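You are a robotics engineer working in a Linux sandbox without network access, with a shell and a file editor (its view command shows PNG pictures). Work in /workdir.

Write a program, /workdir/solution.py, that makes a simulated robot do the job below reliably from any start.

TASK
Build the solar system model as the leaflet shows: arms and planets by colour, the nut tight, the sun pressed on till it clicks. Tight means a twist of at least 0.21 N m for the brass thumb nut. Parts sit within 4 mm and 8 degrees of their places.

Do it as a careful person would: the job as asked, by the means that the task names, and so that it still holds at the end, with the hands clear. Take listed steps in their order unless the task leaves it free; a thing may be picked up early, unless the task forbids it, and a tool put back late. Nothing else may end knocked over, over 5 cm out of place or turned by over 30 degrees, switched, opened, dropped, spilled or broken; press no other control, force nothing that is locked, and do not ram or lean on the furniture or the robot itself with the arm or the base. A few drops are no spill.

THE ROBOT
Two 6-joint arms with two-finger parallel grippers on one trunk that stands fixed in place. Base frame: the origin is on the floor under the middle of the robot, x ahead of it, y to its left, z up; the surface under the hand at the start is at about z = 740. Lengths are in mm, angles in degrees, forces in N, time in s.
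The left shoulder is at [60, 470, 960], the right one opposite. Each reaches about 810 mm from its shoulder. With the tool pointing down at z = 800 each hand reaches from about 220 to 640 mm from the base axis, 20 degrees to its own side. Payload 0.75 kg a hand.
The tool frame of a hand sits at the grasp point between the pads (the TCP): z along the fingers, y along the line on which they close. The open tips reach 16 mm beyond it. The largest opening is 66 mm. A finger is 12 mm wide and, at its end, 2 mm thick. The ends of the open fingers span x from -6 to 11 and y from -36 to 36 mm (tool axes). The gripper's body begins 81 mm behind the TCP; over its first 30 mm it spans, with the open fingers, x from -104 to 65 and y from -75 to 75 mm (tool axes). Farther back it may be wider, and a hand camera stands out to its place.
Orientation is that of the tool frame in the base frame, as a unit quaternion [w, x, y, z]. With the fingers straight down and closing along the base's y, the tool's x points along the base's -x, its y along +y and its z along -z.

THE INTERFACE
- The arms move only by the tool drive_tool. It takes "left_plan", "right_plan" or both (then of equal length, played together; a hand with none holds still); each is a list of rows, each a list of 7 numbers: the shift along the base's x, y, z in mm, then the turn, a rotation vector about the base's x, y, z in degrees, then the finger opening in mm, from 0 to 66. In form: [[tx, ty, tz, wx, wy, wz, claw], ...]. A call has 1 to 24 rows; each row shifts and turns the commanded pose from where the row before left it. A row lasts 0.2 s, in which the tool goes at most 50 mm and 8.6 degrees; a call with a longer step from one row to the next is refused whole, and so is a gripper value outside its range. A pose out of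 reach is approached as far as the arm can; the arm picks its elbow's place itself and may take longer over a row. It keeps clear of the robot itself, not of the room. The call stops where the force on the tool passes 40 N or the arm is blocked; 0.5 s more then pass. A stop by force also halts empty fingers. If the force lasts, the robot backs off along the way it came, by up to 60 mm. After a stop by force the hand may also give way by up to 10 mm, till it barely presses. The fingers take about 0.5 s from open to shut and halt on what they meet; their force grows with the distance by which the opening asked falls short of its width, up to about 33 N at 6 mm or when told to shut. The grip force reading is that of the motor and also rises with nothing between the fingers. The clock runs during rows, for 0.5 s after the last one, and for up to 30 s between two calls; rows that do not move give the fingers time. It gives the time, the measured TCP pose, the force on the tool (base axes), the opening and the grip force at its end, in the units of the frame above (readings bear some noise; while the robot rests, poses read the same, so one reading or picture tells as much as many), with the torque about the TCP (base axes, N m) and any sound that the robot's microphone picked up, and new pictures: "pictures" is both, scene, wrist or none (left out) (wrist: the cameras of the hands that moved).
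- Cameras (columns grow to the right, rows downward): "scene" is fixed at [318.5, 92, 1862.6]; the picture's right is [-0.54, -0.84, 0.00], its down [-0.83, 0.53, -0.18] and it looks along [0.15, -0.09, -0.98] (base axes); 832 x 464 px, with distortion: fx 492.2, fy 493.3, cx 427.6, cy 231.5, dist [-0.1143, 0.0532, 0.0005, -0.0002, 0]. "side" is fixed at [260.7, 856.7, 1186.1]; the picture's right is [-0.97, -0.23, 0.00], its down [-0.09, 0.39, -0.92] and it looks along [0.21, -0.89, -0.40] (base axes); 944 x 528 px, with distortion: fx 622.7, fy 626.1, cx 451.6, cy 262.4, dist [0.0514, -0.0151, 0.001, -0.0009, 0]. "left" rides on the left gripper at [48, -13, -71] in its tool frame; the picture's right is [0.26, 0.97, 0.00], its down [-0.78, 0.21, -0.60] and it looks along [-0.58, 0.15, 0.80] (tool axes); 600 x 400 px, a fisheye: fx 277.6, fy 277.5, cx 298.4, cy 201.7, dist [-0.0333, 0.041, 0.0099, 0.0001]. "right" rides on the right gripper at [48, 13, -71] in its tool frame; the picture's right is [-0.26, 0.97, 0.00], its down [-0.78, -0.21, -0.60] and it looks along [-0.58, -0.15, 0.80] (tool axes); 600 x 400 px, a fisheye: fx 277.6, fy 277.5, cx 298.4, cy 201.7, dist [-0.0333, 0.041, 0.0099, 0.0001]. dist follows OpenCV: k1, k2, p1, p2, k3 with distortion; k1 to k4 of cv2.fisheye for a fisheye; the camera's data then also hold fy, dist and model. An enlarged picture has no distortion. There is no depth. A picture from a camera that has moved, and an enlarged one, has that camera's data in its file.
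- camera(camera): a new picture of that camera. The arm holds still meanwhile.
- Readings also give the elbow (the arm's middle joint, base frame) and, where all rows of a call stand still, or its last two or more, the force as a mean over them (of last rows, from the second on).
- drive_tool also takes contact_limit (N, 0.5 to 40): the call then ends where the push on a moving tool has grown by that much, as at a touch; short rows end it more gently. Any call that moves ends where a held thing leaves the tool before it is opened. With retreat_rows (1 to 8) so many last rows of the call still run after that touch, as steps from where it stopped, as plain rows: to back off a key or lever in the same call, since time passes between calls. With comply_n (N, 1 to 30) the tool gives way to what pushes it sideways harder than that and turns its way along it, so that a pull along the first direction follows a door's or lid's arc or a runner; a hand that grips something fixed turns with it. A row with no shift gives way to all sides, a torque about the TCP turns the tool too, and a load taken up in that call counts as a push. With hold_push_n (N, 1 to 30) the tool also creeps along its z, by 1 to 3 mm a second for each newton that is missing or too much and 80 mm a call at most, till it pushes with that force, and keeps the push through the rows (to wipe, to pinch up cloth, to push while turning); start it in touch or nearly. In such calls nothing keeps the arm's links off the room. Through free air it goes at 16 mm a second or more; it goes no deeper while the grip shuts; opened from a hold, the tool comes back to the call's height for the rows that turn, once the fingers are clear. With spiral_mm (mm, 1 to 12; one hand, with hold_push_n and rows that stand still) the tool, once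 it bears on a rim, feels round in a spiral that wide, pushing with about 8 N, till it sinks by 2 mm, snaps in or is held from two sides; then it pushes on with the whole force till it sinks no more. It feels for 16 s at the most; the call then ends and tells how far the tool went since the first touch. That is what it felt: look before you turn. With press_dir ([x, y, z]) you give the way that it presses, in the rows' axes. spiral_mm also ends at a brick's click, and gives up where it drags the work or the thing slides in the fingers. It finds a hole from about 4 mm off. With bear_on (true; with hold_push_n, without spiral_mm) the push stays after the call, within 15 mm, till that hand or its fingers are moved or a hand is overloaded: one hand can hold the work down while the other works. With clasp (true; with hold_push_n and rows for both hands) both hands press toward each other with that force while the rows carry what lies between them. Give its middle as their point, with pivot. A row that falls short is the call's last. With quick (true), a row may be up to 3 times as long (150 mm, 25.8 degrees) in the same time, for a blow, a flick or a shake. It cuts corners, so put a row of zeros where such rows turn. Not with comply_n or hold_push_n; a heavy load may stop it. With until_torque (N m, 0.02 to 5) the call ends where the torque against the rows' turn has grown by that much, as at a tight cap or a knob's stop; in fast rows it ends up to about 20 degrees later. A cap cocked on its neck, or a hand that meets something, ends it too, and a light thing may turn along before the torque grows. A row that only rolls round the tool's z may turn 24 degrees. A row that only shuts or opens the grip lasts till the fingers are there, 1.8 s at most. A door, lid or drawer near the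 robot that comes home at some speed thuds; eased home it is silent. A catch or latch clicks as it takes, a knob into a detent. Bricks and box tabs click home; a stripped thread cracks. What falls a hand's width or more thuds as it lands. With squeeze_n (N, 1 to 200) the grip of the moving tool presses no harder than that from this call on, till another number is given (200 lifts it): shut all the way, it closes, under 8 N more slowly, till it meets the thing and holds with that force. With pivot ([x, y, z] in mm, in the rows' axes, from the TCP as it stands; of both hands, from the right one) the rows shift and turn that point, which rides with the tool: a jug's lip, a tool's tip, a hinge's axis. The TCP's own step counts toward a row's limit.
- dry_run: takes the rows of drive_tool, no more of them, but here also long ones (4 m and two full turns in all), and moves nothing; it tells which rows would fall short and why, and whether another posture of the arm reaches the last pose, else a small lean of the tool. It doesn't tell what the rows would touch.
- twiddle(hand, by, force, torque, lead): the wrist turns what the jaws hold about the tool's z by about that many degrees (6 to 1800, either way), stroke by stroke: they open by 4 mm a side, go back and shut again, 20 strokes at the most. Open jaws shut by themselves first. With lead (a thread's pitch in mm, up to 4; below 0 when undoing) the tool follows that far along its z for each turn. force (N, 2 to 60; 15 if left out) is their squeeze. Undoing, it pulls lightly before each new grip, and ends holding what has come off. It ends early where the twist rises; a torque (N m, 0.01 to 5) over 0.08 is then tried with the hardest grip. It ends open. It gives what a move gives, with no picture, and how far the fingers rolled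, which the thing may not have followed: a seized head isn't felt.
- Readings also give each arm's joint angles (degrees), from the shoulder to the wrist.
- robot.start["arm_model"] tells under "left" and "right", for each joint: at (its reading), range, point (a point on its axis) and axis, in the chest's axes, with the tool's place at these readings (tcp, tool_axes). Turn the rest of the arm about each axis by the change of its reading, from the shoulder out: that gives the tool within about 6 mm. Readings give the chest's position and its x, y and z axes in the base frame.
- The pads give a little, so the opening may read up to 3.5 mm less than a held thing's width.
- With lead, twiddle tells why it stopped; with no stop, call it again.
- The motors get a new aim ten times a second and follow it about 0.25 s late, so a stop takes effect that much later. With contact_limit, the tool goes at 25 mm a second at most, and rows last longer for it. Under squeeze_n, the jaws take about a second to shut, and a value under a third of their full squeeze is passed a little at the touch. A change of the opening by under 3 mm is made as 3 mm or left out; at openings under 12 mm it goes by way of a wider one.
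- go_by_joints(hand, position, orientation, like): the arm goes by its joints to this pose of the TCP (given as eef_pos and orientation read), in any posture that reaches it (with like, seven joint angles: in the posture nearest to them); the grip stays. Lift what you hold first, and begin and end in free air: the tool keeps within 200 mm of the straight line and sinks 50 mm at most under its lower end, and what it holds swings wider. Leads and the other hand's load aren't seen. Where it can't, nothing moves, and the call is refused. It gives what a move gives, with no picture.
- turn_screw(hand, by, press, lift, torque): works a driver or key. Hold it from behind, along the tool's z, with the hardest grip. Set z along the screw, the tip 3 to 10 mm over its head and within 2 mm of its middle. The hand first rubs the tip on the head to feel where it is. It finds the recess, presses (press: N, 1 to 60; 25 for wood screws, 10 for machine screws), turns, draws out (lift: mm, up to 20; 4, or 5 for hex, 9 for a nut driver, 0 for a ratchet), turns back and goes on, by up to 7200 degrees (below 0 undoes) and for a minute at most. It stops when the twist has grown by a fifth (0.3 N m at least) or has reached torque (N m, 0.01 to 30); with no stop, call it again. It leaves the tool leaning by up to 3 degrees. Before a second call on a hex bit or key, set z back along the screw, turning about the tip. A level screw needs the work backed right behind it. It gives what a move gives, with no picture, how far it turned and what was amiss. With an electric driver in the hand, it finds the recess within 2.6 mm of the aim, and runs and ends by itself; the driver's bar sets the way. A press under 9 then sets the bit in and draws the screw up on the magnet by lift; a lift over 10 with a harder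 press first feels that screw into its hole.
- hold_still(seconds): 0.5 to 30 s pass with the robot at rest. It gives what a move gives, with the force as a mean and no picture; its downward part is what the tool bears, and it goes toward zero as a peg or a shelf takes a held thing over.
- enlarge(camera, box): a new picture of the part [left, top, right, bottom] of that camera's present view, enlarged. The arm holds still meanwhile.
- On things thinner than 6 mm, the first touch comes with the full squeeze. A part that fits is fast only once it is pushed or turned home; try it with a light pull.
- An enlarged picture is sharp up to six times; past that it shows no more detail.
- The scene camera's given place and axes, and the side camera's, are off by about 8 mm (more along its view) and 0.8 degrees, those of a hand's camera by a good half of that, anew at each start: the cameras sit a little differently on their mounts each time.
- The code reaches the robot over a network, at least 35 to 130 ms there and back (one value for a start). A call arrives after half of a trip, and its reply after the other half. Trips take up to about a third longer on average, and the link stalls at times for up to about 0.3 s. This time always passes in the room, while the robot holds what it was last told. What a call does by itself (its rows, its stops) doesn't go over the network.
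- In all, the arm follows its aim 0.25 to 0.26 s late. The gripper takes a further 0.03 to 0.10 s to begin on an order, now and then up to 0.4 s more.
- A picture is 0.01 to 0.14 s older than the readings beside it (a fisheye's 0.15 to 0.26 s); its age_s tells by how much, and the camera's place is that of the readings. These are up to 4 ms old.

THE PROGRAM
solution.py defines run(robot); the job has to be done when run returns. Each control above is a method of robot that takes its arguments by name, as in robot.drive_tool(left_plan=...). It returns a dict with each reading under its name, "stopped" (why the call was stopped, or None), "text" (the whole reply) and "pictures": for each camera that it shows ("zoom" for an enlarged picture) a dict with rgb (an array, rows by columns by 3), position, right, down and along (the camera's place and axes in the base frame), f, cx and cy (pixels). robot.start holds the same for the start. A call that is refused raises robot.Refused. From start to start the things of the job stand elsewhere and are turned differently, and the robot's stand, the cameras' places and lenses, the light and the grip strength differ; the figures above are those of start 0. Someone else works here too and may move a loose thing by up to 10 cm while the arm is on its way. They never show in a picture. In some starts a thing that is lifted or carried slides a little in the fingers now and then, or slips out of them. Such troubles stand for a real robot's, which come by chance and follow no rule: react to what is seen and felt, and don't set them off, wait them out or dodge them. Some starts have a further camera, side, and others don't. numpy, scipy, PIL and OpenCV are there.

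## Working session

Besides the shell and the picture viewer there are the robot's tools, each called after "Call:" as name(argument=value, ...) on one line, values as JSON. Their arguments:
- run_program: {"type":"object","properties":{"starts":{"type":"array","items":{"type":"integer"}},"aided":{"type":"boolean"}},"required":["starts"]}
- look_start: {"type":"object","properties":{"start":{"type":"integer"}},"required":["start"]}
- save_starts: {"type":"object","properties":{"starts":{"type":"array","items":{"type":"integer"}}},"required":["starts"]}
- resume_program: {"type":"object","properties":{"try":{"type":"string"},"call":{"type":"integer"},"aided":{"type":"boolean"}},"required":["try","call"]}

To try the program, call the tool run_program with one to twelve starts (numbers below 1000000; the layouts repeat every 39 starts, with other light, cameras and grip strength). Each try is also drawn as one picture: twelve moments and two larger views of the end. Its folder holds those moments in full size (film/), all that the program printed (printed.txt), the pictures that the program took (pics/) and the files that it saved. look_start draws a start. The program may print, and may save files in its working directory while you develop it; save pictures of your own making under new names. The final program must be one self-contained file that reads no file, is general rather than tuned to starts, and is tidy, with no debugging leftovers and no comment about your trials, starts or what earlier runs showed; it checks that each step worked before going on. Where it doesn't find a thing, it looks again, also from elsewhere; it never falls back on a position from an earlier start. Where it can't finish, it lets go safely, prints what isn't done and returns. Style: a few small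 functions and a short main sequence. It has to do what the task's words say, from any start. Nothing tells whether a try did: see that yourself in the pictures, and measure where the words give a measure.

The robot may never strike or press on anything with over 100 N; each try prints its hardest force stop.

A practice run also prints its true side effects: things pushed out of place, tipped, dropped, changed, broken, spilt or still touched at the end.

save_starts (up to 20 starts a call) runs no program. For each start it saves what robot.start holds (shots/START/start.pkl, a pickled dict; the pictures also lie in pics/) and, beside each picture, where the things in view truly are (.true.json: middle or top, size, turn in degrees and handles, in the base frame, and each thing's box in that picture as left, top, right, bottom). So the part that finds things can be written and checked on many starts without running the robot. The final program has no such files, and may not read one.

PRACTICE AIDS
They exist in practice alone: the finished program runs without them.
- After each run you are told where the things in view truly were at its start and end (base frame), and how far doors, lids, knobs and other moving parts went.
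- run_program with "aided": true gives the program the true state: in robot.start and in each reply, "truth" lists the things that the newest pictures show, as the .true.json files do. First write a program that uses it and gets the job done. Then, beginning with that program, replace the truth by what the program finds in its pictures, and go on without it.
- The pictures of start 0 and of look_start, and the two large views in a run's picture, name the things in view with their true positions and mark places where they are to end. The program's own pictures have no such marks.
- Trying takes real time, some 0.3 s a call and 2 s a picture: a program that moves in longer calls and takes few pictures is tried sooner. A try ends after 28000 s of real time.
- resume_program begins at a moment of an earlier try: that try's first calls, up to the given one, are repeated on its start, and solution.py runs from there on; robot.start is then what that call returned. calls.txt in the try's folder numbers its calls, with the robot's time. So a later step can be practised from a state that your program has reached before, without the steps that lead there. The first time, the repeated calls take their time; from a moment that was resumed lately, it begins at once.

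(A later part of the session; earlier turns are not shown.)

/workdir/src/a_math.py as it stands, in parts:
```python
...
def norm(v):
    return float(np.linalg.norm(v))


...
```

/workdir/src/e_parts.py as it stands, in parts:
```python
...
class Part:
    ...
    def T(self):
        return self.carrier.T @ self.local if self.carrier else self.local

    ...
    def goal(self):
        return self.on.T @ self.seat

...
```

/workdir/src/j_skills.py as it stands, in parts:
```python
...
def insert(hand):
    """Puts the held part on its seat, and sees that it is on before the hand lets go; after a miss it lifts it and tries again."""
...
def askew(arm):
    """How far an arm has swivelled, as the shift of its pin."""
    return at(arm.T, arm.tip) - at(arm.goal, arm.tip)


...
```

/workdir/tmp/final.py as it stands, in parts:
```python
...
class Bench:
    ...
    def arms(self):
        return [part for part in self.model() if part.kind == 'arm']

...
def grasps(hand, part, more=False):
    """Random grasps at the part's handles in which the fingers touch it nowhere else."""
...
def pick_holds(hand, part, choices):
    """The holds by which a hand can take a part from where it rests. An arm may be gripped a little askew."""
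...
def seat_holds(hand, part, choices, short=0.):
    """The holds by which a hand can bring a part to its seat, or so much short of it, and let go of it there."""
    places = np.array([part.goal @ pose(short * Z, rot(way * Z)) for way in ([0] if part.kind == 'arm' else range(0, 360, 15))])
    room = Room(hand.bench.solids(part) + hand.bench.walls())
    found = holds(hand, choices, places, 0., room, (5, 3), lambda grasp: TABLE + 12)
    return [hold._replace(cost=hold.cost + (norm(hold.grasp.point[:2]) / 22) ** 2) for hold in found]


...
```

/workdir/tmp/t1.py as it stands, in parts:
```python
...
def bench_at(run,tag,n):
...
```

```bash
cd /workdir && for s in 47 52 49; do echo == $s; grep -v "\] pic" runs/041_start$s/log.txt | grep -B12 -m1 "no hand can bring" | sed -E 's/^\[[0-9]+ c[0-9]+ t([0-9]+)\]/\1/; s/np.float64//g; s/ +/ /g' | cut -c1-170; done; grep -A12 -m5 "no hand can bring" runs/041_start49/log.txt | grep -E "PLAN|locate venus" | cut -c1-250
```

```text
== 47
3056 stem mercury 3.13 0.35 7.28
3056 locate mercury 2 0.11 [311. 44.7 793.4] 100 44.35
3066 stem mercury 1.82 0.24 126.37
3066 locate mercury 3 0.12 [323.5 51. 755.2] 120 4.27
3078 stem mercury 1.67 0.40 41.51
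3078 locate mercury 4 0.11 [324.3 51.2 755.6] 86 4.83
3126 stem mercury 0.01 0.01 78.14
3126 locate mercury 2 0.05 [ 373.2 -439.8 765.1] 51 20.82
3131 stem mercury 7.24 4.83 0.55
3131 locate mercury 3 0.17 [ 370.8 -432.5 775.4] 0 29.47
3139 stem mercury 6.26 6.26 0.46
3139 locate mercury 4 0.20 [ 370.5 -432.8 775.4] 0 0.46
3139 TROUBLE no hand can bring the mercury to its place
== 52
2803 REPLY drive_tool stopped in row 3 (right hand): the force on the tool passed its limit at 40 N (the readings are from after the stop); the commanded pose is now the 
2803 arm venus arm [((0.03), (0.13), (-9.6)), ((0.03), (0.12), (-9.5)), ((0.03), (0.12), (-9.4)), ((0.01), (0.04), (1.1))]
2803 support 0.13 [ 4.4 1.6 -0.5 0. -0.1 -7.1]
2803 TROUBLE the venus arm is not where it was
2811 REPLY drive_tool stopped in row 3 (right hand): the force on the tool passed its limit at 40 N (the readings are from after the stop); the commanded pose is now the 
2817 locate base 0.50 [ 2.6 -18. 0. 0. 0. -14.9]
2827 stem venus 2.57 0.12 172.71
2827 locate venus 2 0.19 [440.8 -46.3 761.2] 99 99.27
2832 stem venus 2.60 0.08 79.88
2832 locate venus 3 0.16 [441. -41.7 763.2] 85 4.95
2840 stem venus 2.57 0.55 0.49
2840 locate venus 4 0.18 [440.6 -43.1 759.5] 86 3.94
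2840 TROUBLE no hand can bring the venus to its place
== 49
2806 support 0.53 [ 0.9 0.7 -0.2 -0.1 0.1 0.8]
2806 stem earth 7.59 6.80 2.10
2806 measure 0.23 [-0.4 0.5 0.6 0.9 1. 0. ] [-0.6 1.3 -0.4] 1
2813 arm earth arm [((0.11), (0.17), (2.5)), ((0.09), (0.16), (-4.9)), ((0.11), (0.17), (2.4)), ((0.26), (0.4), (9.9))]
2813 support 0.40 [-1.8 -0.2 -0.3 0. -0.1 -1.5]
2813 stem earth 9.74 8.76 2.06
2813 CHECK earth 0.52 [ 0.2 0.6 -0.3 -0.1 0.6 -0. ]
2813 STATE earth
2824 stem venus 5.05 5.00 0.41
2824 locate venus 2 0.31 [ 484.1 -253.1 777.8] 0 0.91
2834 stem venus 6.10 6.10 0.44
2834 locate venus 3 0.31 [ 483.7 -253.1 777.9] 0 0.37
2834 TROUBLE no hand can bring the venus to its place
[5264 c1392 t2888] locate venus 2 0.32 [ 483.2 -253.6  778.4] 0 0.89
[5274 c1394 t2893] locate venus 3 0.29 [ 483.4 -253.1  778.2] 0 0.60
[5405 c1403 t2942] locate venus 2 0.27 [ 483.8 -253.1  777.7] 0 0.68
[5412 c1405 t2947] locate venus 3 0.27 [ 483.8 -252.9  778.2] 0 0.53
[5539 c1416 t2998] locate venus 2 0.26 [ 483.6 -253.4  778.1] 0 0.49
[5547 c1418 t3004] locate venus 3 0.28 [ 483.9 -253.5  777.9] 0 0.38
[5694 c1427 t3050] locate venus 2 0.27 [ 483.9 -253.7  778.3] 0 0.51
[5706 c1430 t3060] locate venus 3 0.28 [ 483.3 -253.5  778.1] 0 0.65
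[5894 c1441 t3112] locate venus 2 0.29 [ 483.8 -253.   778.4] 0 0.74
[5906 c1444 t3121] locate venus 3 0.29 [ 483.3 -253.1  778.2] 0 0.52
[5948 c1444 t3121] PLAN venus 1210 3.61 (right c1.0 p[0. 0. 0.] w24 z[ 0.3  0.1 -1. ] lean16 o42) (right c2.9 p[0. 0. 0.] w24 z[ 0.3  0.1 -1. ] lean16 o34)
```

```bash
cd /workdir && cat > tmp/t6.py <<'EOF'
from devlib import *
import devlib
sys.path.insert(0,'tmp'); from t1 import bench_at
def why(b,nm):
    p=b.parts[nm]; p.grasps=[]; ch=grasps(b.hands[0],p,True)
    for h in b.hands:
        P=pick_holds(h,p,ch); S=seat_holds(h,p,ch)
        print(h.name,'pick',sum(x.cost<99 for x in P),min(x.cost for x in P),'seat',sum(x.cost<99 for x in S),min(x.cost for x in S))
    print('goal',p.goal[:3,3],'at',p.T[:3,3])
    for o in b.parts.values():
        if o is not p and o.local is not None and min(norm(o.centre-p.goal[:3,3]),norm(o.centre-p.centre))<75: print('  near',o.name,o.centre,o.seated)
import subprocess
for run,tag,nm in (('041_start47','venus','mercury'),('041_start49','earth','venus')):
    L=open(f'runs/{run}/log.txt').read().split('no hand can bring')[0]; n=int([l for l in L.split('\n') if '] pic ' in l][-1].split()[4])
    b=bench_at(run,tag,n); print(run,n); why(b,nm)
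    print([ (a.name,round(norm(askew(a)),1)) for a in b.arms()])
EOF
./py tmp/t6.py; grep -E "mercury( |$)" runs/041_start47/log.txt | grep -v "mercury arm" | head -14 | cut -c1-120
```

```text
041_start47 333
left pick 0 inf seat 396 0.49929267381942394
right pick 330 0.5547065348723964 seat 0 inf
goal [379.77  47.41 814.4 ] at [ 370.81 -432.48  775.45]
  near mercury arm [367.91  30.69 784.9 ] True
  near venus arm [327.31  45.8  784.9 ] True
  near venus [321.67  72.2  817.4 ] True
  near nut [338.11 -11.28 820.66] True
[('mercury arm', 0.3), ('venus arm', 2.6), ('earth arm', 0.0), ('mars arm', 0.1), ('jupiter arm', 1.6), ('saturn arm', 1.7), ('uranus arm', 1.2), ('neptune arm', 0.5)]
041_start49 291
left pick 0 inf seat 417 0.6914871282680998
right pick 341 0.47460616038821374 seat 0 inf
goal [456.86  36.33 817.4 ] at [ 484.07 -253.05  777.82]
  near mercury arm [447.76 -22.76 784.9 ] True
  near mercury [ 415.21 -235.29  775.13] False
  near venus arm [437.41  17.6  784.9 ] True
  near earth arm [390.66  40.82 784.9 ] True
[('mercury arm', 0.0), ('venus arm', 1.6), ('earth arm', 9.9), ('mars arm', 5.9), ('jupiter arm', 1.7), ('saturn arm', 1.5), ('uranus arm', 1.9), ('neptune arm', 0.2)]
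[318 c86 t206] picked out mercury 0.30 0.30 [ 367.4 -438.3  760.5] 3
[415 c110 t271] stem mercury 6.84 3.27 0.55
[415 c110 t271] locate mercury 2 0.15 [ 370.8 -432.5  775.3] 0 16.30
[429 c112 t278] stem mercury 8.48 8.20 0.39
[429 c112 t278] locate mercury 3 0.13 [ 370.3 -432.8  775.4] 0 16.16
[439 c114 t285] stem mercury 9.31 8.14 40.96
[440 c114 t285] locate mercury 4 0.11 [ 370.  -432.7  775.3] 0 15.99
[458 c123 t295] picked out mercury 0.20 0.20 [ 377.9 -421.4  804.7] 11
[472 c127 t306] stem mercury 5.13 5.13 0.39
[472 c127 t306] locate mercury 2 0.24 [ 371.  -432.6  774.9] 0 32.58
[483 c129 t311] stem mercury 8.13 8.13 0.37
[483 c129 t311] locate mercury 3 0.25 [ 371.  -432.1  774.9] 0 0.47
[496 c132 t320] stem mercury 9.89 9.89 0.32
[496 c132 t320] locate mercury 4 0.23 [ 370.5 -432.3  774.9] 0 0.57
```

```bash
cd /workdir && cat > lv <<'EOF'
#!/bin/bash
# lv run t0 t1 [exclude]
awk -v a=$2 -v b=$3 '{t=$3; gsub(/[t\]]/,"",t); if(t+0>=a && t+0<=b) print}' /workdir/runs/$1/log.txt | grep -Ev "${4:-XXXX}" | sed -E 's/^\[[0-9]+ c[0-9]+ t([0-9]+)\]/\1/; s/np.float64//g; s/ +/ /g; s/\[ /[/g; s/-0\. /0 /g; s/([0-9])\. /\1 /g; s/; the commanded.*//; s/\(\(/(/g; s/\), \(/,/g' | cut -c1-${W:-150}
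EOF
chmod +x lv; ./lv 041_start52 2735 2812 "  arm|stem"; echo; grep -h PLAN runs/04[01]_start*/log.txt | awk '{for(i=1;i<=NF;i++) if($i ~ /^\(/){print $(i-1); break}}' | sort -n | awk '{a[NR]=$1} END{print NR; for(p=.5;p<1;p+=.05) printf "%s ", a[int(NR*p)]; print a[NR]}'; grep -h PLAN runs/04[01]_start*/log.txt | awk '{for(i=1;i<=NF;i++) if($i ~ /^\(/){if($(i-1)>10) printf "%s %s:%s; ", $5,$6,$(i-1); break}}'
```

```text
2740 pic 272 right
2740 pic 273 left
2740 handover look [-0.4 -0.2 1 -5.5 2.2 -2.3]
2745 close in [-0.4 1.4 1.4 0.1 -0.4 0.1]
2749 gap 22.20 24 [0.5 -1.5 -1.3 -0.6 0.2 -0.5]
2753 ONWARD 1.20 (right c3.2 p[0 0 0.] w24 z[-0.2 0 -1 ] lean14 o34)
2787 pic 274 right
2787 pic 275 left
2787 support 0.60 [0.4 0.1 -0.5 0 -0.2 0.2]
2787 measure 0.06 [-0.7 0.8 -1.3 0.1 4.9 -0.1] [-4.4 -0.3 32.8] 2
2794 hover 0.77 [0.1 -0.1 0.2]
2796 entry [0.4 -1.5 -8.5]
2797 pushed [0.8 -0.9 -0.6]
2797 pic 276 right
2797 pic 277 left
2797 support 0.52 [0.2 0 -0.9 -0.2 -0.3 0 ]
2797 measure 0.08 [-0.1 0.1 0.1 -0.1 0.4 0 ] [0.1 0.1 0 ] 2
2803 REPLY drive_tool stopped in row 3 (right hand): the force on the tool passed its limit at 40 N (the readings are from after the stop)
2803 pic 278 left
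2803 pic 279 right
2803 support 0.13 [4.4 1.6 -0.5 0 -0.1 -7.1]
2803 TROUBLE the venus arm is not where it was
2811 REPLY drive_tool stopped in row 3 (right hand): the force on the tool passed its limit at 40 N (the readings are from after the stop)

367
3.08 3.78 4.70 5.80 6.07 6.31 6.77 7.21 7.84 8.67 14.10
jupiter arm:12.39; venus arm:13.26; mars arm:12.15; jupiter arm:12.59; mercury arm:10.19; venus arm:13.88; mercury arm:14.10; mars arm:12.79; mars arm:12.99; mercury arm:10.09; jupiter arm:12.04; 
```

```bash
cd /workdir && wc -l src/*.py && cat x9.py && cat src/g_bench.py
```

```text
   131 src/a_math.py
    64 src/b_colour.py
   230 src/b_vision.py
    81 src/c_fit.py
   207 src/d_find.py
   143 src/e_parts.py
   253 src/f_hand.py
    65 src/g_bench.py
   253 src/h_plan.py
   244 src/i_look.py
   352 src/j_skills.py
   119 src/k_site.py
   130 src/l_nut.py
   139 src/m_main.py
  2411 total
LIMIT[0]=22; CAP[0]=8200


# ---------------------------------------------------------------- the robot at its table
CLUTTER = TABLE + 75  # whatever lies loose on the table or the boards stays below this level


class Bench:
    """The robot with its two hands, and all that is known of the parts on the table."""

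    def __init__(self, robot):
        self.robot, self.readings = robot, robot.start
        self.hands = [Hand(self, name) for name in SIDE]
        self.parts, self.boards = make_parts(), make_boards()
        self.base, self.site, self.edge, self.space = self.parts['base'], None, 210., None
        self.snags, self.clicks = [], 0

    def call(self, control, **arguments):
        try:
            reply = getattr(self.robot, control)(**arguments)
        except self.robot.Refused as refusal:
            raise Trouble(f'the robot refused a move: {refusal}')
        if 'left_eef_pos' in reply:
            self.readings = reply
        self.clicks += any('heard' in line and ('click' in line or 'snap' in line) for line in reply['text'].splitlines())
        return reply

    def free_hand(self, point):
        """The empty hand that is best placed for a point."""
        return min((hand for hand in self.hands if not hand.held), key=lambda hand: norm(shoulder(hand.name) - point))

    def solids(self, *but):
        return [s for part in self.parts.values() if part not in but and part.local is not None for s in placed(part.solids, part.T)]

    def loose(self):
        return [part for part in self.parts.values() if part.on and not part.carrier and part.local is not None]

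    def model(self):
        """The base and the parts that are seated on it."""
        return [part for part in self.parts.values() if part.seated]

    def arms(self):
        return [part for part in self.model() if part.kind == 'arm']

    def load(self, arm):
        """An arm and the parts that are seated on it, from the lowest up."""
        return [arm] + [top for part in self.model() if part.on is arm for top in self.load(part)]

    def fitted(self):
        """The solids of the seated parts, in the base's frame."""
        return [s for part in self.model()[1:] for s in placed(part.solids, inv(self.base.T) @ part.T)]

    def walls(self, level=TABLE):
        """The robot's own stand, the back of the table, where the leaflet leans, and what of the boards rises over a level."""
        boards = [s for board in self.boards if board.local is not None for s in placed(board.solids, board.T)]
        return [box([-300, -700, 0], [155, 700, 840], 'black'),
                box([0, -700, -50], [300, 700, 280], 'unknown', pose([self.edge + 430, 0, TABLE], rot(30 * Y))),
                *(s for s in boards if s.T[2, 3] + s.half[2] > level + 4)]

    def room(self, hand, more=()):
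        """All that a hand has to keep clear of on its way."""
        clutter = box([self.edge, -700, 0], [1000, 700, CLUTTER], 'unknown')
        return Room(self.solids(hand.held) + self.walls(CLUTTER) + hand.other.solids() + [clutter, *more])

    def on_table(self, places):
        return (places[:, 0] > self.edge - 30) & (places[:, 0] < self.edge + 450) & (np.abs(places[:, 1]) < 640)
```

```bash
cd /workdir && cat src/h_plan.py
```

```text
# ---------------------------------------------------------------- planning ways
MARGIN = 22.


def clearance(hand, room, T, q, far=MARGIN):
    """How far the hand, with what it holds, keeps from the room's solids at a tool pose."""
    points, radii = hand.skin(T, q, hand.held.grasp.width if hand.held else hand.opening)
    if hand.held:
        points, radii = np.vstack([points, at(T @ hand.held.local, hand.held.skin)]), np.r_[radii, np.ones(len(hand.held.skin))]
    return room.clearance(points, radii, far)


def way_is_free(hand, room, stations, ends):
    """Whether a way through joint readings keeps the margin, which may shrink toward the clearances at its two ends."""
    way = [stations[0]]
    for a, b in zip(stations, stations[1:]):
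        way += list(np.linspace(a, b, int(np.abs(b - a) @ [10, 10, 8, 3, 3, 2] / 35) + 2)[1:])
    for i in RANDOM.permutation(len(way)):
        needed = min(MARGIN, *(end - 2 + np.abs(way[i] - way[k]) @ [1.5, 1.5, 1, .3, .3, .2] for end, k in zip(ends, (0, -1))))
        if clearance(hand, room, hand.true_at(way[i]), way[i]) < needed:
            return False
    return True


def find_way(hand, goal):
    """The shortest of many ways that back off, cross over and come in to the goal's joint readings, if any is free."""
    room, start = hand.bench.room(hand), hand.joints()
    ends, legs = [clearance(hand, room, hand.true_at(q), q) for q in (start, goal)], []
    for q in (start, goal):
        backs = [hand.solve(hand.true_at(q) @ pose(-back * Z)) for back in (50, 110)]
        legs.append([q - [0, lift, 0, 0, 0, 0] for lift in (0, 3, 7, 12, 20)] + [back for back in backs if strain(back) < np.inf])
    ways = [[start, a, b, goal] for a in legs[0] for b in legs[1]]
    for way in ways * 3:
        via = (way[1] + way[2]) / 2 + RANDOM.normal(0, 1, 6) * [14, 10, 20, 15, 15, 30] + [0, -12, 12, 0, 0, 0]
        ways += [[*way[:2], via, *way[2:]]] * bool(np.isfinite(strain(via)))
    ways.sort(key=lambda way: np.linalg.norm(np.diff(way, axis=0) * [1, 1, 1, .4, .4, .3], axis=1).sum())
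    return next((way[1:] for way in ways if way_is_free(hand, room, way, ends)), None)


def travel(hand, T, rest=0):
    """Takes the hand to about the pose T by a free way; the other hand is parked where it bars all ways."""
    way = find_way(hand, hand.solve(T))
    if way is None and not hand.other.held:
        park(hand.other)
        way = find_way(hand, hand.solve(T))
    if way is None or hand.swing(way, rest=rest)['stopped']:
        raise Trouble(f'the {hand.name} hand has no free way')


def park(hand):
    """Takes a hand out of the other's way and out of the view from above."""
    goal = hand.solve(pose([230, -480 * hand.side, 1060], facing(180 - 20 * hand.side)))
    if np.abs(goal - hand.joints()).max() > 5:
        way = find_way(hand, goal)
        if way is None or hand.swing(way)['stopped']:
            raise Trouble(f'the {hand.name} hand cannot get out of the way')


def vantage(hand, points, hiders, wish, span=(170, 280), margin=MARGIN, avoid=(), n=2500):
    """A tool pose from which the hand's camera sees the points. wish gives the cost of lines of sight and postures."""
    target, room = points.mean(0), hand.bench.room(hand, avoid)
    R, distance = random_axes(n, 75), RANDOM.uniform(*span, (n, 1))
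    off_axis = RANDOM.uniform(np.clip(np.linalg.norm(points - target, axis=1).max() / distance, .28, .7), .8)
    sights = np.einsum('nij,nj->ni', R, np.cos(off_axis) * Z - np.sin(off_axis) * unit(hand.mount[:3, 3] * [1, 1, 0]))
    eyes = target - distance * sights
    tools = poses(eyes - R @ hand.mount[:3, 3], R)
    q = hand.solve(tools)
    costs = strain(q) + wish(sights, q) + distance[:, 0] / 150 + np.abs(q - hand.joints()).max(1) / 250
    best, least = None, np.inf
    for i in np.argsort(costs)[:500]:
        if costs[i] < least and clearance(hand, room, tools[i], q[i], margin) >= margin:
            depth = cast(hiders + hand.gripper(tools[i], hand.opening)[:2], eyes[i], unit(points - eyes[i]))[1]
            cost = costs[i] + 4 * np.mean(depth < np.linalg.norm(points - eyes[i], axis=1))
            best, least = (tools[i], cost) if cost < least else (best, least)
    if best is None:
        raise Trouble(f'the {hand.name} hand finds no place to look from')
    return best


# ---------------------------------------------------------------- planning grasps
Grasp = namedtuple('Grasp', 'G point width cost')  # the tool's pose in the part's frame, and the point between the pads
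Hold = namedtuple('Hold', 'cost hand grasp T opening')  # a grasp that works with the part at pose T
Route = namedtuple('Route', 'cost first next')  # a way to the seat: the hold that it begins with, and the one that follows
PASSING, TOO_DEAR = 2., 32.  # the cost of passing a part from hand to hand, and that of a route which is not worth trying


def grasps(hand, part, more=False):
    """Random grasps at the part's handles in which the fingers touch it nowhere else."""
    own = Room(part.solids)
    for i in range(700 * (more or not part.grasps)):
        handle = part.handles[i % len(part.handles)]
        point, depth = handle.start + RANDOM.random() * (handle.end - handle.start), RANDOM.uniform(*handle.depths)
        y = unit(RANDOM.normal(size=3) * handle.closing)
        R = axes(np.cross(y, np.cross(RANDOM.normal(0, handle.lean, 3) - Z, y)), y) @ rot(-90 * Z)
        G = pose(point - R @ [.17 * depth * (part.kind != 'nut') + .3, 0, depth], R)
        if own.clearance(at(G, hand.points + (handle.width + 3) * hand.travel), hand.radii[:len(hand.points)], 3) > .9:
            part.grasps.append(Grasp(G, point, handle.width, handle.cost + (depth - handle.depths[0]) / 6))
    return part.grasps


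def holds(hand, choices, places, extra, room, plays, floor):
    """For each grasp, the hold at the best of the part's places at which the hand gets to it and away again.
    extra is the cost of each place, plays are the gaps beside the part to try, floor gives the fingers' lowest level."""
    tools = places[None] @ np.array([grasp.G for grasp in choices])[:, None]
    q = hand.solve(tools)
    costs = strain(q) + strain(hand.solve(pose(80 * Z) @ tools)) + strain(hand.solve(tools @ pose(-90 * Z)))
    costs = costs / 3 + extra + (angle(tools[..., :3, 2], -Z) / 45) ** 2
    found = []
    for grasp, cost, tool, joints in zip(choices, costs, tools, q):
        best = Hold(np.inf, hand, grasp, None, None)
        for k, play in [(k, play) for k in np.argsort(cost + RANDOM.random(len(cost)) / 4)[:3] for play in plays]:
            opening, tight = min(grasp.width + 2 * play, OPEN), .12 * (plays[0] - play)
            if cost[k] + tight < best.cost - .2:
                points, radii = hand.skin(tool[k], joints[k], opening)
                spare = (points[:, 2] - 2 * np.minimum(radii, 10)).min() - floor(grasp)
                gap = min(room.clearance(points - back * tool[k][:3, 2], radii, 8) for back in (0, 15, 40)) if spare > .3 else 0
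                total = cost[k] + tight + 3 / max(gap, .1) + .5 / (max(spare, 0) + .5) + grasp.cost
                best = Hold(total, hand, grasp, places[k], opening) if gap > .8 and total < best.cost else best
        found.append(best)
    return found


def pick_holds(hand, part, choices):
    """The holds by which a hand can take a part from where it rests. An arm may be gripped a little askew."""
    skin, bench = at(part.T, part.skin), hand.bench
    skews = np.array([0, -12, 12, -24, 24] if part.kind == 'arm' else [0])
    places = np.array([part.T @ pose(part.middle) @ turn(skew * X) @ pose(-part.middle) for skew in skews])

    def floor(grasp):
        lowest = skin[np.linalg.norm((skin - at(part.T, grasp.point))[:, :2], axis=1) < 8 + grasp.width / 2, 2].min()
        return np.clip(TABLE + BOARD + 2, lowest - 7 * (part.kind == 'ring'), lowest) - .5

    room = Room(bench.solids(part) + bench.walls(skin[:, 2].min()) + bench.snags)
    return holds(hand, choices, places, np.abs(skews) / 8, room, (9, 5), floor)


def seat_holds(hand, part, choices, short=0.):
    """The holds by which a hand can bring a part to its seat, or so much short of it, and let go of it there."""
    places = np.array([part.goal @ pose(short * Z, rot(way * Z)) for way in ([0] if part.kind == 'arm' else range(0, 360, 15))])
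    room = Room(hand.bench.solids(part) + hand.bench.walls())
    found = holds(hand, choices, places, 0., room, (5, 3), lambda grasp: TABLE + 12)
    return [hold._replace(cost=hold.cost + (norm(hold.grasp.point[:2]) / 22) ** 2) for hold in found]


def hands_apart(a, b):
    """How far two grippers at the same part keep from each other, also while either comes or goes."""
    gaps = []
    for mover, holder in ((a, b), (b, a)):
        room, hand = Room(holder.hand.gripper(holder.grasp.G, holder.grasp.width)), mover.hand
        points = hand.points + min(mover.grasp.width + 12, OPEN) * hand.travel
        for back in (0, 25):
            gaps.append(room.clearance(at(mover.grasp.G, points - back * Z), hand.radii[:len(points)], 10))
            if gaps[-1] < 3:
                return gaps[-1]
    return min(gaps)


def meeting(give, take, n=6000):
    """A pose of the part in the air at which both hands can hold it, or None."""
    bench, R = give.hand.bench, random_axes(n, 70)
    tools = poses(RANDOM.uniform([bench.edge + 70, -150, 880], [bench.edge + 260, 150, 960], (n, 3)), R)
    places, costs = tools @ inv(give.grasp.G), (tools[:, 2, 3] - 880) / 100
    for hold in (give, take):
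        for back in (0, 60):
            costs = costs + strain(hold.hand.solve(places @ hold.grasp.G @ pose(-back * Z))) / 2
        costs = costs + (angle((places @ hold.grasp.G)[:, :3, 2], -Z) / 60) ** 4
    fixed = bench.solids(*(hand.held for hand in bench.hands)) + bench.walls(CLUTTER)
    for i in np.argsort(costs)[:40]:
        if costs[i] < 5 and all(clear_of(hold, places[i], Room(fixed), MARGIN + 3) for hold in (give, take)) and \
                clear_of(take, places[i], Room(give.hand.solids(tools[i], give.grasp.width)[-3:]), 15):
            return places[i]


def clear_of(hold, T, room, margin):
    tool = T @ hold.grasp.G
    return room.clearance(*hold.hand.skin(tool, hold.hand.solve(tool), hold.opening), margin) >= margin


def cheapest(choices):
    return min(choices, key=lambda choice: choice.cost)


def thinned(choices, count):
    """At most so many of the choices, in the order of their cost: all the cheapest, and ever fewer of the dearer ones."""
    ranked = sorted((choice for choice in choices if choice.cost < TOO_DEAR), key=lambda choice: choice.cost)
    return [ranked[i - 1] for i in np.unique(np.geomspace(1, len(ranked) + .5, count).astype(int))] if ranked else []


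def best_pass(gives, takes, best):
    """The cheapest route on which a part is passed from one of some holds to one of the others; or the best route so far."""
    gives, takes = thinned(gives, 400), thinned(takes, 400)
    for cost, give, take in thinned((Route(a.cost + b.cost + PASSING, a, b) for a in gives for b in takes), 4000):
        if cost < best.cost - .8:
            gap = hands_apart(give, take)
            if gap >= 3 and cost + 8 / gap < best.cost - .1 and meeting(give, take) is not None:
                best = Route(cost + 8 / gap, give, take)
    return best


def feeders(hand, part, takes):
    """Some holds of a hand from which the part can be passed to one of the other hand's; each costs what is still to be done."""
    takes, gives = thinned(takes, 25), [Hold(grasp.cost, hand, grasp, None, grasp.width + 12) for grasp in part.grasps[:120]]
    routes = [best_pass([give], takes, Route(TOO_DEAR, None, None)) for give in gives]
    return [route.first._replace(cost=route.cost) for route in routes if route.first]


def best_route(part, holds, seats, best, passes):
    """The cheapest route from each hand's holds to those at the seat with up to so many passes; or the best route so far."""
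    for count in range(passes):
        if count and best.cost > 7 + 3.5 * count:
            seats = {hand: feeders(hand, part, seats[hand.other]) for hand in seats}
        elif count:
            break
        for hand in holds:
            best = best_pass(holds[hand], seats[hand.other], best)
    return best


def plan(bench, part):
    """The hold by which to pick a part up so that it can be seated, by the same hand or after it is passed between the hands."""
    picks, seats, part.grasps = {hand: [] for hand in bench.hands}, {hand: [] for hand in bench.hands}, []
    best = Route(TOO_DEAR, None, None)
    for good_enough, passes in ((7, 1), (9, 1), (11, 1), (15, 3), (TOO_DEAR, 3)):
        known = len(part.grasps)
        choices = grasps(bench.hands[0], part, more=True)[known:]
        for hand in bench.hands:
            picks[hand] += pick_holds(hand, part, choices)
            seats[hand] += seat_holds(hand, part, choices)
            best = cheapest([best, *(Route(a.cost + b.cost - a.grasp.cost, a, b) for a, b in zip(picks[hand], seats[hand]))])
        best = best_route(part, picks, seats, best, passes)
        if best.cost < good_enough:
            note('PLAN', part.name, len(part.grasps), best.cost, brief(best.first), brief(best.next))
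            return best.first
    raise Trouble(f'no hand can bring the {part.name} to its place')


def present_hold(hand):
    part = hand.held
    return Hold(0., hand, part.grasp._replace(G=inv(part.local)), part.T, part.grasp.width + 12)


def onward(hand):
    """The next hold on the held part's way: the present grasp at the seat, or one of the other hand."""
    part, now = hand.held, present_hold(hand)
    direct = cheapest(seat_holds(hand, part, [now.grasp], short)[0] for short in (0, 5))
    seats = {each: seat_holds(each, part, grasps(each, part)) for each in hand.bench.hands}
    best = best_route(part, {hand: [now]}, seats, Route(min(direct.cost - PASSING, TOO_DEAR), now, direct), 3)
    if best.next.cost == np.inf:
        raise Trouble(f'the {part.name} cannot be seated as it is held')
    note('ONWARD', best.cost, brief(best.next))
    return best.next
```

```bash
cd /workdir && cat src/j_skills.py
```

```text
# ---------------------------------------------------------------- handling
def above_clutter(hand, T, way):
    """The tool pose, moved back along a direction, at which the hand and what it holds are above the clutter."""
    lowest = min([at(T, 16 * Z)[2] - 8] + [at(T @ part.local, part.skin)[:, 2].min() for part in [hand.held] if part])
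    length = max((CLUTTER + MARGIN - lowest) / way[2], 40)
    return next((pose(k * way) @ T for k in np.linspace(length, 25, 8) if strain(hand.solve(pose(k * way) @ T)) < np.inf), T)


def withdraw(hand):
    """Draws the open hand back along its fingers."""
    T = hand.T
    hand.line_to(T @ pose(-18 * Z), within=4, tries=2, mm=9)
    hand.line_to(above_clutter(hand, T, -T[:3, 2]), within=8, tries=2)


def take(hand, part, grasp):
    """Shuts the fingers on a part, which they centre, and checks by their gap that they hold it."""
    T = part.T
    hand.set_opening(0)
    gap = hand.reads('finger_gap')
    note('gap', gap, grasp.width, gap_between(hand.T, T @ grasp.G))
    if not -5 < gap - grasp.width < 2.5:
        hand.set_opening(grasp.width + 14)
        raise snag(hand, 'fingers met something') if gap > grasp.width else Trouble(f'the {hand.name} hand missed the {part.name}')
    hand.held, part.grasp = part, grasp
    off = at(inv(hand.T) @ T, grasp.point) - at(inv(grasp.G), grasp.point)
    part.put(hand.T @ pose(off * [1, 0, 1]) @ inv(grasp.G), hand)


def close_in(hand, T):
    """Brings the open fingers along their length to a pose, unless they meet something on the way."""
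    hand.line_to(T @ pose(-13 * Z), within=1.5, tries=3, weights=(1, 1, .6, .5, .5, .5))
    hand.line_to(T, tries=1, mm=5)
    note('close in', hand.miss(T))
    if norm(hand.miss(T)[:3]) > 7 or hand.miss(T)[:3] @ T[:3, 2] > 4.5:
        raise snag(hand, 'fingers met something')
    hand.line_to(T, within=1.3, tries=3, mm=5, weights=(1, 1, 1, .4, .4, .4))


def snag(hand, what):
    """Notes that something unseen may stand at the fingertips."""
    hand.bench.snags += [ball(5, 0, 'unknown').moved(hand.T @ pose([3, s * hand.opening / 2, 14])) for s in (-1, 1)]
    return Trouble(f'the {hand.name} {what}')


def come_to(part, hold, views):
    """Brings the open fingers round a part, after a last look from close by. Returns the part's pose as it is seen."""
    hand, G = hold.hand, inv(part.T) @ hold.T @ hold.grasp.G
    hand.opening, hiders = hold.opening, hand.bench.solids(part)
    park(hand.other)
    travel(hand, above_clutter(hand, part.T @ G, -(part.T @ G)[:3, 2]))
    hand.line_to(part.T @ G @ pose(-30 * Z), within=2, rest=2)
    view = hand.picture(at(part.T, hold.grasp.point), min(part.size + 15, 55))
    T = refine([view] + views[-2:], part, part.T, about_middle(part, part.T, 3, 3), hiders, 3.).T
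    note('last look', overlap([view], part, T, hiders), gap_between(part.T, T))
    if overlap([view], part, T, hiders) < .3:
        raise Trouble(f'the {part.name} is no longer where it was')
    close_in(hand, T @ G)
    return T


def pick(part, hold, views):
    """Takes a part from where it rests and lifts it."""
    hand = hold.hand
    part.put(come_to(part, hold, views))
    take(hand, part, hold.grasp)
    start = hand.T
    hand.line_to(pose(22 * Z) @ start, within=4, tries=2, mm=8)
    hand.line_to(above_clutter(hand, start, Z), within=8, tries=2, mm=20)


def let_go(hand, play):
    part, hand.held = hand.held, None
    if part.carrier is hand:
        part.put(part.T)
    hand.set_opening(hand.reads('finger_gap') + 2 * play + 1)


def watch(hand, goal, earlier=()):
    """Puts the other hand where its camera sees the held part and the place that it is to go to, from a new side."""
    bench, part, other = hand.bench, hand.held, hand.other
    near, other.opening = part.core[np.linalg.norm(part.core - part.foot, axis=1) < 45], OPEN
    points, across = np.vstack([at(part.T, near), at(goal, near[::3]) + 4 * Z]), hand.T[:3, 1]

    def wish(sights, q):
        return ((angle(sights, -Z) - 65) / 20) ** 2 + (np.abs(sights @ across) - .7) ** 2 * 4 + sameness(sights, points, earlier)

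    final = goal @ inv(part.local)
    avoid = [s for back in (0, 70) for s in hand.solids(final @ pose(-back * Z), part.grasp.width + 12)]
    travel(other, vantage(other, points, bench.solids(part, part.on) + hand.solids(), wish, (150, 330), avoid=avoid), rest=3)


def in_hand(hand, part, mm, degrees):
    """Covariance of a held part's pose: it may have slid and turned between the pads."""
    J, R = np.eye(6), block_diag(hand.T[:3, :3], hand.T[:3, :3])
    J[:3, 3:] = np.radians(np.cross(np.eye(3), part.T[:3, :3] @ part.grasp.point))
    tilt = degrees if part.stemmed else degrees / 2
    return J @ R @ spread([mm, mm / 2, mm], [tilt, degrees, tilt]) @ R.T @ J.T


def sight_support(bench, part, views):
    """The pose of what a part goes on, and the views shifted to agree on it."""
    on, prior, hiders = part.on, spread([3, 3, 1.5], [.3, .3, 2]), placed(part.solids, part.T)
    below = [on.on, on] if part.kind == 'ring' else [on]
    views = [view.behind(bench.solids(part, *below)) for view in views]
    if on is bench.base:
        T, _, share, views = fit(views, on.solids, on.T, prior, hiders, reaches(views, part.T, 4))
    else:
        T, share, views = sight_arm(views, below, prior, hiders)
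    note('support', share, gap_between(below[0].T, T))
    if share < .25:
        raise Trouble(f'the {on.name} is not where it was')
    if on is bench.base:
        on.put(upright(T))
    for view in views:
        view.slack = .15
    return T @ inv(below[0].T) @ on.T, views


def shows_stem(view, part, T, goal):
    """Whether nothing hides a ball's stem or the pin that it is to go on."""
    eye, points = view.T[:3, 3], np.array([at(T, part.foot + 4 * Z), at(goal, part.foot + 4 * Z)])
    hiders = placed(part.solids[:1] + part.solids[2:], T) + view.hiders
    return (cast(hiders, eye, unit(points - eye))[1] > np.linalg.norm(points - eye, axis=1) - 6).all()


def measure(hand):
    """Makes out with both cameras how the hand holds its part, and where the part's seat is. Returns the latter.
    The other camera looks from further sides until a ball's stem shows plainly from two, or is seen to be on its pin."""
    bench, part = hand.bench, hand.held
    target, radius = at(part.T, part.foot), 60 if part.on is bench.base else 48
    pictures = [hand.picture(target, radius)]
    for count in range(3):
        if count:
            watch(hand, tool_for(part, part.goal, 0) @ part.local, pictures)
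        pictures.append(hand.other.picture(target, radius))
        on, views = sight_support(bench, part, pictures)
        hiders = placed(part.on.solids, on)
        T, _, plain = aim_stem(views, part, track(views, part, part.T, in_hand(hand, part, 2, 4), hiders), hiders, part.T)
        offset = at(T, part.foot) - at(on @ part.seat, part.foot)
        note('measure', _, gap_between(part.T, T), offset, sum(shows_stem(view, part, T, on @ part.seat) for view in views))
        if not part.stemmed or norm(offset * [2, 2, 1]) < 5 or plain and sum(shows_stem(view, part, T, on @ part.seat) for view in views) > 1:
            break
    part.put(T, hand)
    return on @ part.seat


def hand_over(giver, hold):
    """Passes the held part to the other hand."""
    part, taker, G = giver.held, hold.hand, hold.grasp.G
    T = meeting(present_hold(giver), hold)
    if T is None:
        raise Trouble(f'the hands find no place to pass the {part.name}')
    taker.opening = min(hold.grasp.width + 14, OPEN)
    travel(giver, T @ inv(part.local))
    giver.line_to(T @ inv(part.local), within=5)
    travel(taker, part.T @ G @ pose(-70 * Z))
    taker.line_to(part.T @ G @ pose(-35 * Z), within=2, rest=2)
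    views = [h.picture(at(part.T, hold.grasp.point), min(part.size + 15, 55)) for h in (taker, giver)]
    T = aim_stem(views, part, track(views, part, part.T, about_middle(part, part.T, 3, 4)), (), part.T).T
    note('handover look', gap_between(part.T, T))
    shifted = part.turned(T, part.T) > 15 or norm(at(T, hold.grasp.point) - at(part.T, hold.grasp.point)) > 15
    part.put(T, giver)
    if shifted:
        raise Trouble(f'the {part.name} has shifted in the fingers')
    close_in(taker, T @ G)
    take(taker, part, hold.grasp)
    let_go(giver, 6)
    giver.line_to(giver.T @ pose(-20 * Z), within=4, tries=2, mm=9)
    giver.line_to(giver.T @ pose(-60 * Z), within=8, tries=1)


def pass_on(part):
    """Passes a held part between the hands until it is held so that it can be seated; returns that hold."""
    for _ in range(6):
        hold = onward(part.carrier)
        if hold.hand is part.carrier:
            return hold
        hand_over(part.carrier, hold)
    raise Trouble(f'no grip will do to seat the {part.name}')


def tool_for(part, goal, lift):
    """The tool pose that holds the part so high over its goal; a round part keeps the way that it is turned."""
    if part.kind != 'arm':
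        goal = goal @ turn(rotvec(inv(goal) @ part.T) * Z)
    return pose(lift * Z) @ goal @ inv(part.local)


def bring(hold):
    """Carries the held part to a little above its seat, where the other hand's camera watches it."""
    hand, part = hold.hand, hold.hand.held
    park(hand.other)
    tool = pose((part.stroke + 11) * Z) @ hold.T @ inv(part.local)
    travel(hand, above_clutter(hand, tool, Z))
    hand.line_to(above_clutter(hand, tool, Z), within=5, tries=2)
    hand.line_to(tool, within=2, tries=2)
    watch(hand, hold.T)


def go_down(hand, goal, attempt):
    """Lines the held part up just over its seat and lowers it; it is pushed only where it does not plainly bear on a rim.
    Returns whether the hand has gone down as far as the part slides freely."""
    part = hand.held
    miss = hand.line_to(tool_for(part, goal, part.stroke + 2), within=.9, tries=7, point=at(part.local, part.foot), weights=(1, 1, .4, .3, .3, .3))
    note('hover', miss, part.offset(goal) - part.stroke * Z)
    if miss > 3:
        return False
    hand.along([pose((part.stroke - 6 - part.offset(goal)[2]) * Z) @ hand.T], mm=2)
    note('entry', part.offset(goal) - part.stroke * Z)
    on_rim = part.offset(goal)[2] > part.stroke - 3.5
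    if on_rim and attempt % 3 == 2 and not part.stemmed:
        hand.push(5, .6, spiral_mm=3)
    elif on_rim and norm(part.offset(goal)[:2]) > 2.4:
        return False
    for feel in range(3):
        if feel:
            hand.push(5, .6, spiral_mm=1)
        hand.push(5, .6 + max(part.offset(goal)[2] - part.proud, 0) / 11)
        note('pushed', part.offset(goal))
        if not part.proud + 5 < part.offset(goal)[2] < part.stroke - 12:
            break
    return part.offset(goal)[2] < part.proud + 5


def insert(hand):
    """Puts the held part on its seat, and sees that it is on before the hand lets go; after a miss it lifts it and tries again."""
    part, held = hand.held, hand.held.local
    for attempt in range(8):
        goal = measure(hand)
        if part.turned(part.local, held) > 12 or norm((part.local - held)[:3, 3]) > 8:
            raise Trouble(f'the {part.name} has shifted in the fingers')
        if go_down(hand, goal, attempt) and part.rise(measure(hand)) < min(part.proud + 6, part.stroke - 5):
            return
        hand.line_to(pose((part.stroke + 6 - part.offset(goal)[2]) * Z) @ hand.T, within=3, tries=2, mm=6, rest=2)
    raise Trouble(f'the {part.name} does not go on to its seat')


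def sight_seated(views, part, on):
    """The pose of a part that has been put on its seat but may not be down all the way; on is the pose of its support."""
    goal, hiders = on @ part.seat, placed(part.on.solids, on)
    prior = about_middle(part, goal, 2, 2)
    found = [refine(views, part, pose(rise * Z) @ goal, prior, hiders) for rise in np.arange(0, min(part.stroke, 16), 3.5)]
    found.append(track(views, part, pose(part.proud * Z) @ goal, prior, hiders))
    return aim_stem(views, part, max(found, key=lambda match: match.score), hiders, goal)


def seat(hold):
    """Brings the held part to its seat, lets go of it and notes where it is then seen."""
    hand, part, bench = hold.hand, hold.hand.held, hold.hand.bench
    bring(hold)
    insert(hand)
    let_go(hand, (hold.opening - hold.grasp.width) / 2)
    withdraw(hand)
    views = [h.picture(at(part.goal, part.middle), min(part.size + 20, 70)) for h in bench.hands]
    on, views = sight_support(bench, part, views)
    T, score, _ = sight_seated(views, part, on)
    note('CHECK', part.name, score, gap_between(on @ part.seat, T))
    part.put(part.on.T @ inv(on) @ T)
    if score < .1:
        raise Trouble(f'the {part.name} is not to be seen in its place')


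def hold_from_above(hand, part, point, tool_point, opening, lean):
    """The hold with a point of the tool at a point of a part on its seat; the fingers may lean by so many degrees."""
    choices = [Grasp(pose(point - R @ tool_point, R), point, opening - 2, angle(R[:, 2], -Z) / 6) for R in random_axes(200, lean)]
    room = Room(hand.bench.solids(part) + hand.bench.walls())
    return cheapest(holds(hand, choices, part.goal[None], 0., room, (1,), lambda grasp: TABLE))


def approach(hold):
    """Brings a hand's open fingers to a hold."""
    hand, T = hold.hand, hold.T @ hold.grasp.G
    hand.opening = hold.opening
    travel(hand, T @ pose(-70 * Z))
    hand.line_to(T @ pose(-45 * Z))
    close_in(hand, T)


def press(bench, part, forces):
    """Presses a part down with the fingertips, with one force after the other until it clicks. Returns whether it did."""
    (level, gap), heard = part.crown, bench.clicks
    point = (level + part.offset(part.goal)[2] + 4) * Z
    hold = cheapest(hold_from_above(hand, part, point, [2.75, 0, 16], gap, 30) for hand in bench.hands)
    if hold.T is None:
        raise Trouble(f'no hand gets at the {part.name} from above')
    hand = hold.hand
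    park(hand.other)
    approach(hold)
    for force in forces:
        if bench.clicks == heard:
            hand.push(force, 2)
            note('press', force, at(hand.T, [2.75, 0, 16]) - at(part.goal, level * Z), np.array(hand.reads('contact_force')), hand.reads('finger_gap'))
    hand.line_to(pose(15 * Z) @ hand.T, tries=1, mm=6)
    withdraw(hand)
    return bench.clicks > heard


def lying_over(bench, part):
    """The loose parts that would be lifted along with this one."""
    way = np.vstack([at(part.T, part.skin) + lift * Z for lift in (10, 18, 26)])
    return [other for other in bench.loose() if other is not part and min(s.distance(way).min() for s in placed(other.solids, other.T)) < -2]


def install(bench, part):
    """Gets a part from wherever it is on to its seat."""
    if not part.carrier:
        views = locate(bench, part)
        if norm(part.offset(part.goal)) < 25 and part.on is not bench.base:
            with contextlib.suppress(Trouble):
                sight_support(bench, part, views)
        if part.rise(part.goal) > part.stroke - 5:
            for other in lying_over(bench, part):
                clear_away(bench, other)
                views = locate(bench, part)
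            pick(part, plan(bench, part), views)
            save(bench, part.name + ' picked')
        elif part.rise(part.goal) > part.proud + 2.5 and part.crown:
            press(bench, part, (6,) if part.kind == 'ring' else (6, 12))
            locate(bench, part)
    if part.carrier:
        seat(pass_on(part))
    if part.rise(part.goal) > part.proud + 2.5:
        raise Trouble(f'the {part.name} does not sit in its place')
    part.put(part.goal @ pose(part.rise(part.goal) * bool(part.proud) * Z), part.on)


def askew(arm):
    """How far an arm has swivelled, as the shift of its pin."""
    return at(arm.T, arm.tip) - at(arm.goal, arm.tip)


def straighten(bench, arm):
    """Swivels an arm back into line: the fingers shut on its planet, across the arm, where that ought to be."""
    top, back = bench.load(arm)[-1], pose(-askew(arm))
    choices = [grasp for grasp in grasps(bench.hands[0], top, more=True)[-700:] if grasp.width > 15 and abs(grasp.G[1, 1]) > .9]
    room, found = Room(bench.solids(top) + bench.walls() + bench.snags), []
    for hand in bench.hands:
        ends = [holds(hand, choices, T[None], 0., room, (7, 4), lambda grasp: TABLE + 22) for T in (top.T, back @ top.T)]
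        found += [a._replace(cost=a.cost + b.cost, opening=min(a.opening, b.opening)) for a, b in zip(*ends) if a.cost + b.cost < np.inf]
    if found:
        hold = cheapest(found)
        note('straighten', arm.name, askew(arm), brief(hold))
        hand, T = hold.hand, back @ come_to(top, hold, []) @ hold.grasp.G
        hand.line_to(T, within=.8, tries=4, mm=3, weights=(1, 1, .5, .3, .3, .3))
        hand.set_opening(0)
        note('centred', hand.miss(T), hand.reads('finger_gap'))
        hand.set_opening(hold.opening)
        arm.put(arm.goal, arm.on)
        withdraw(hand)
```

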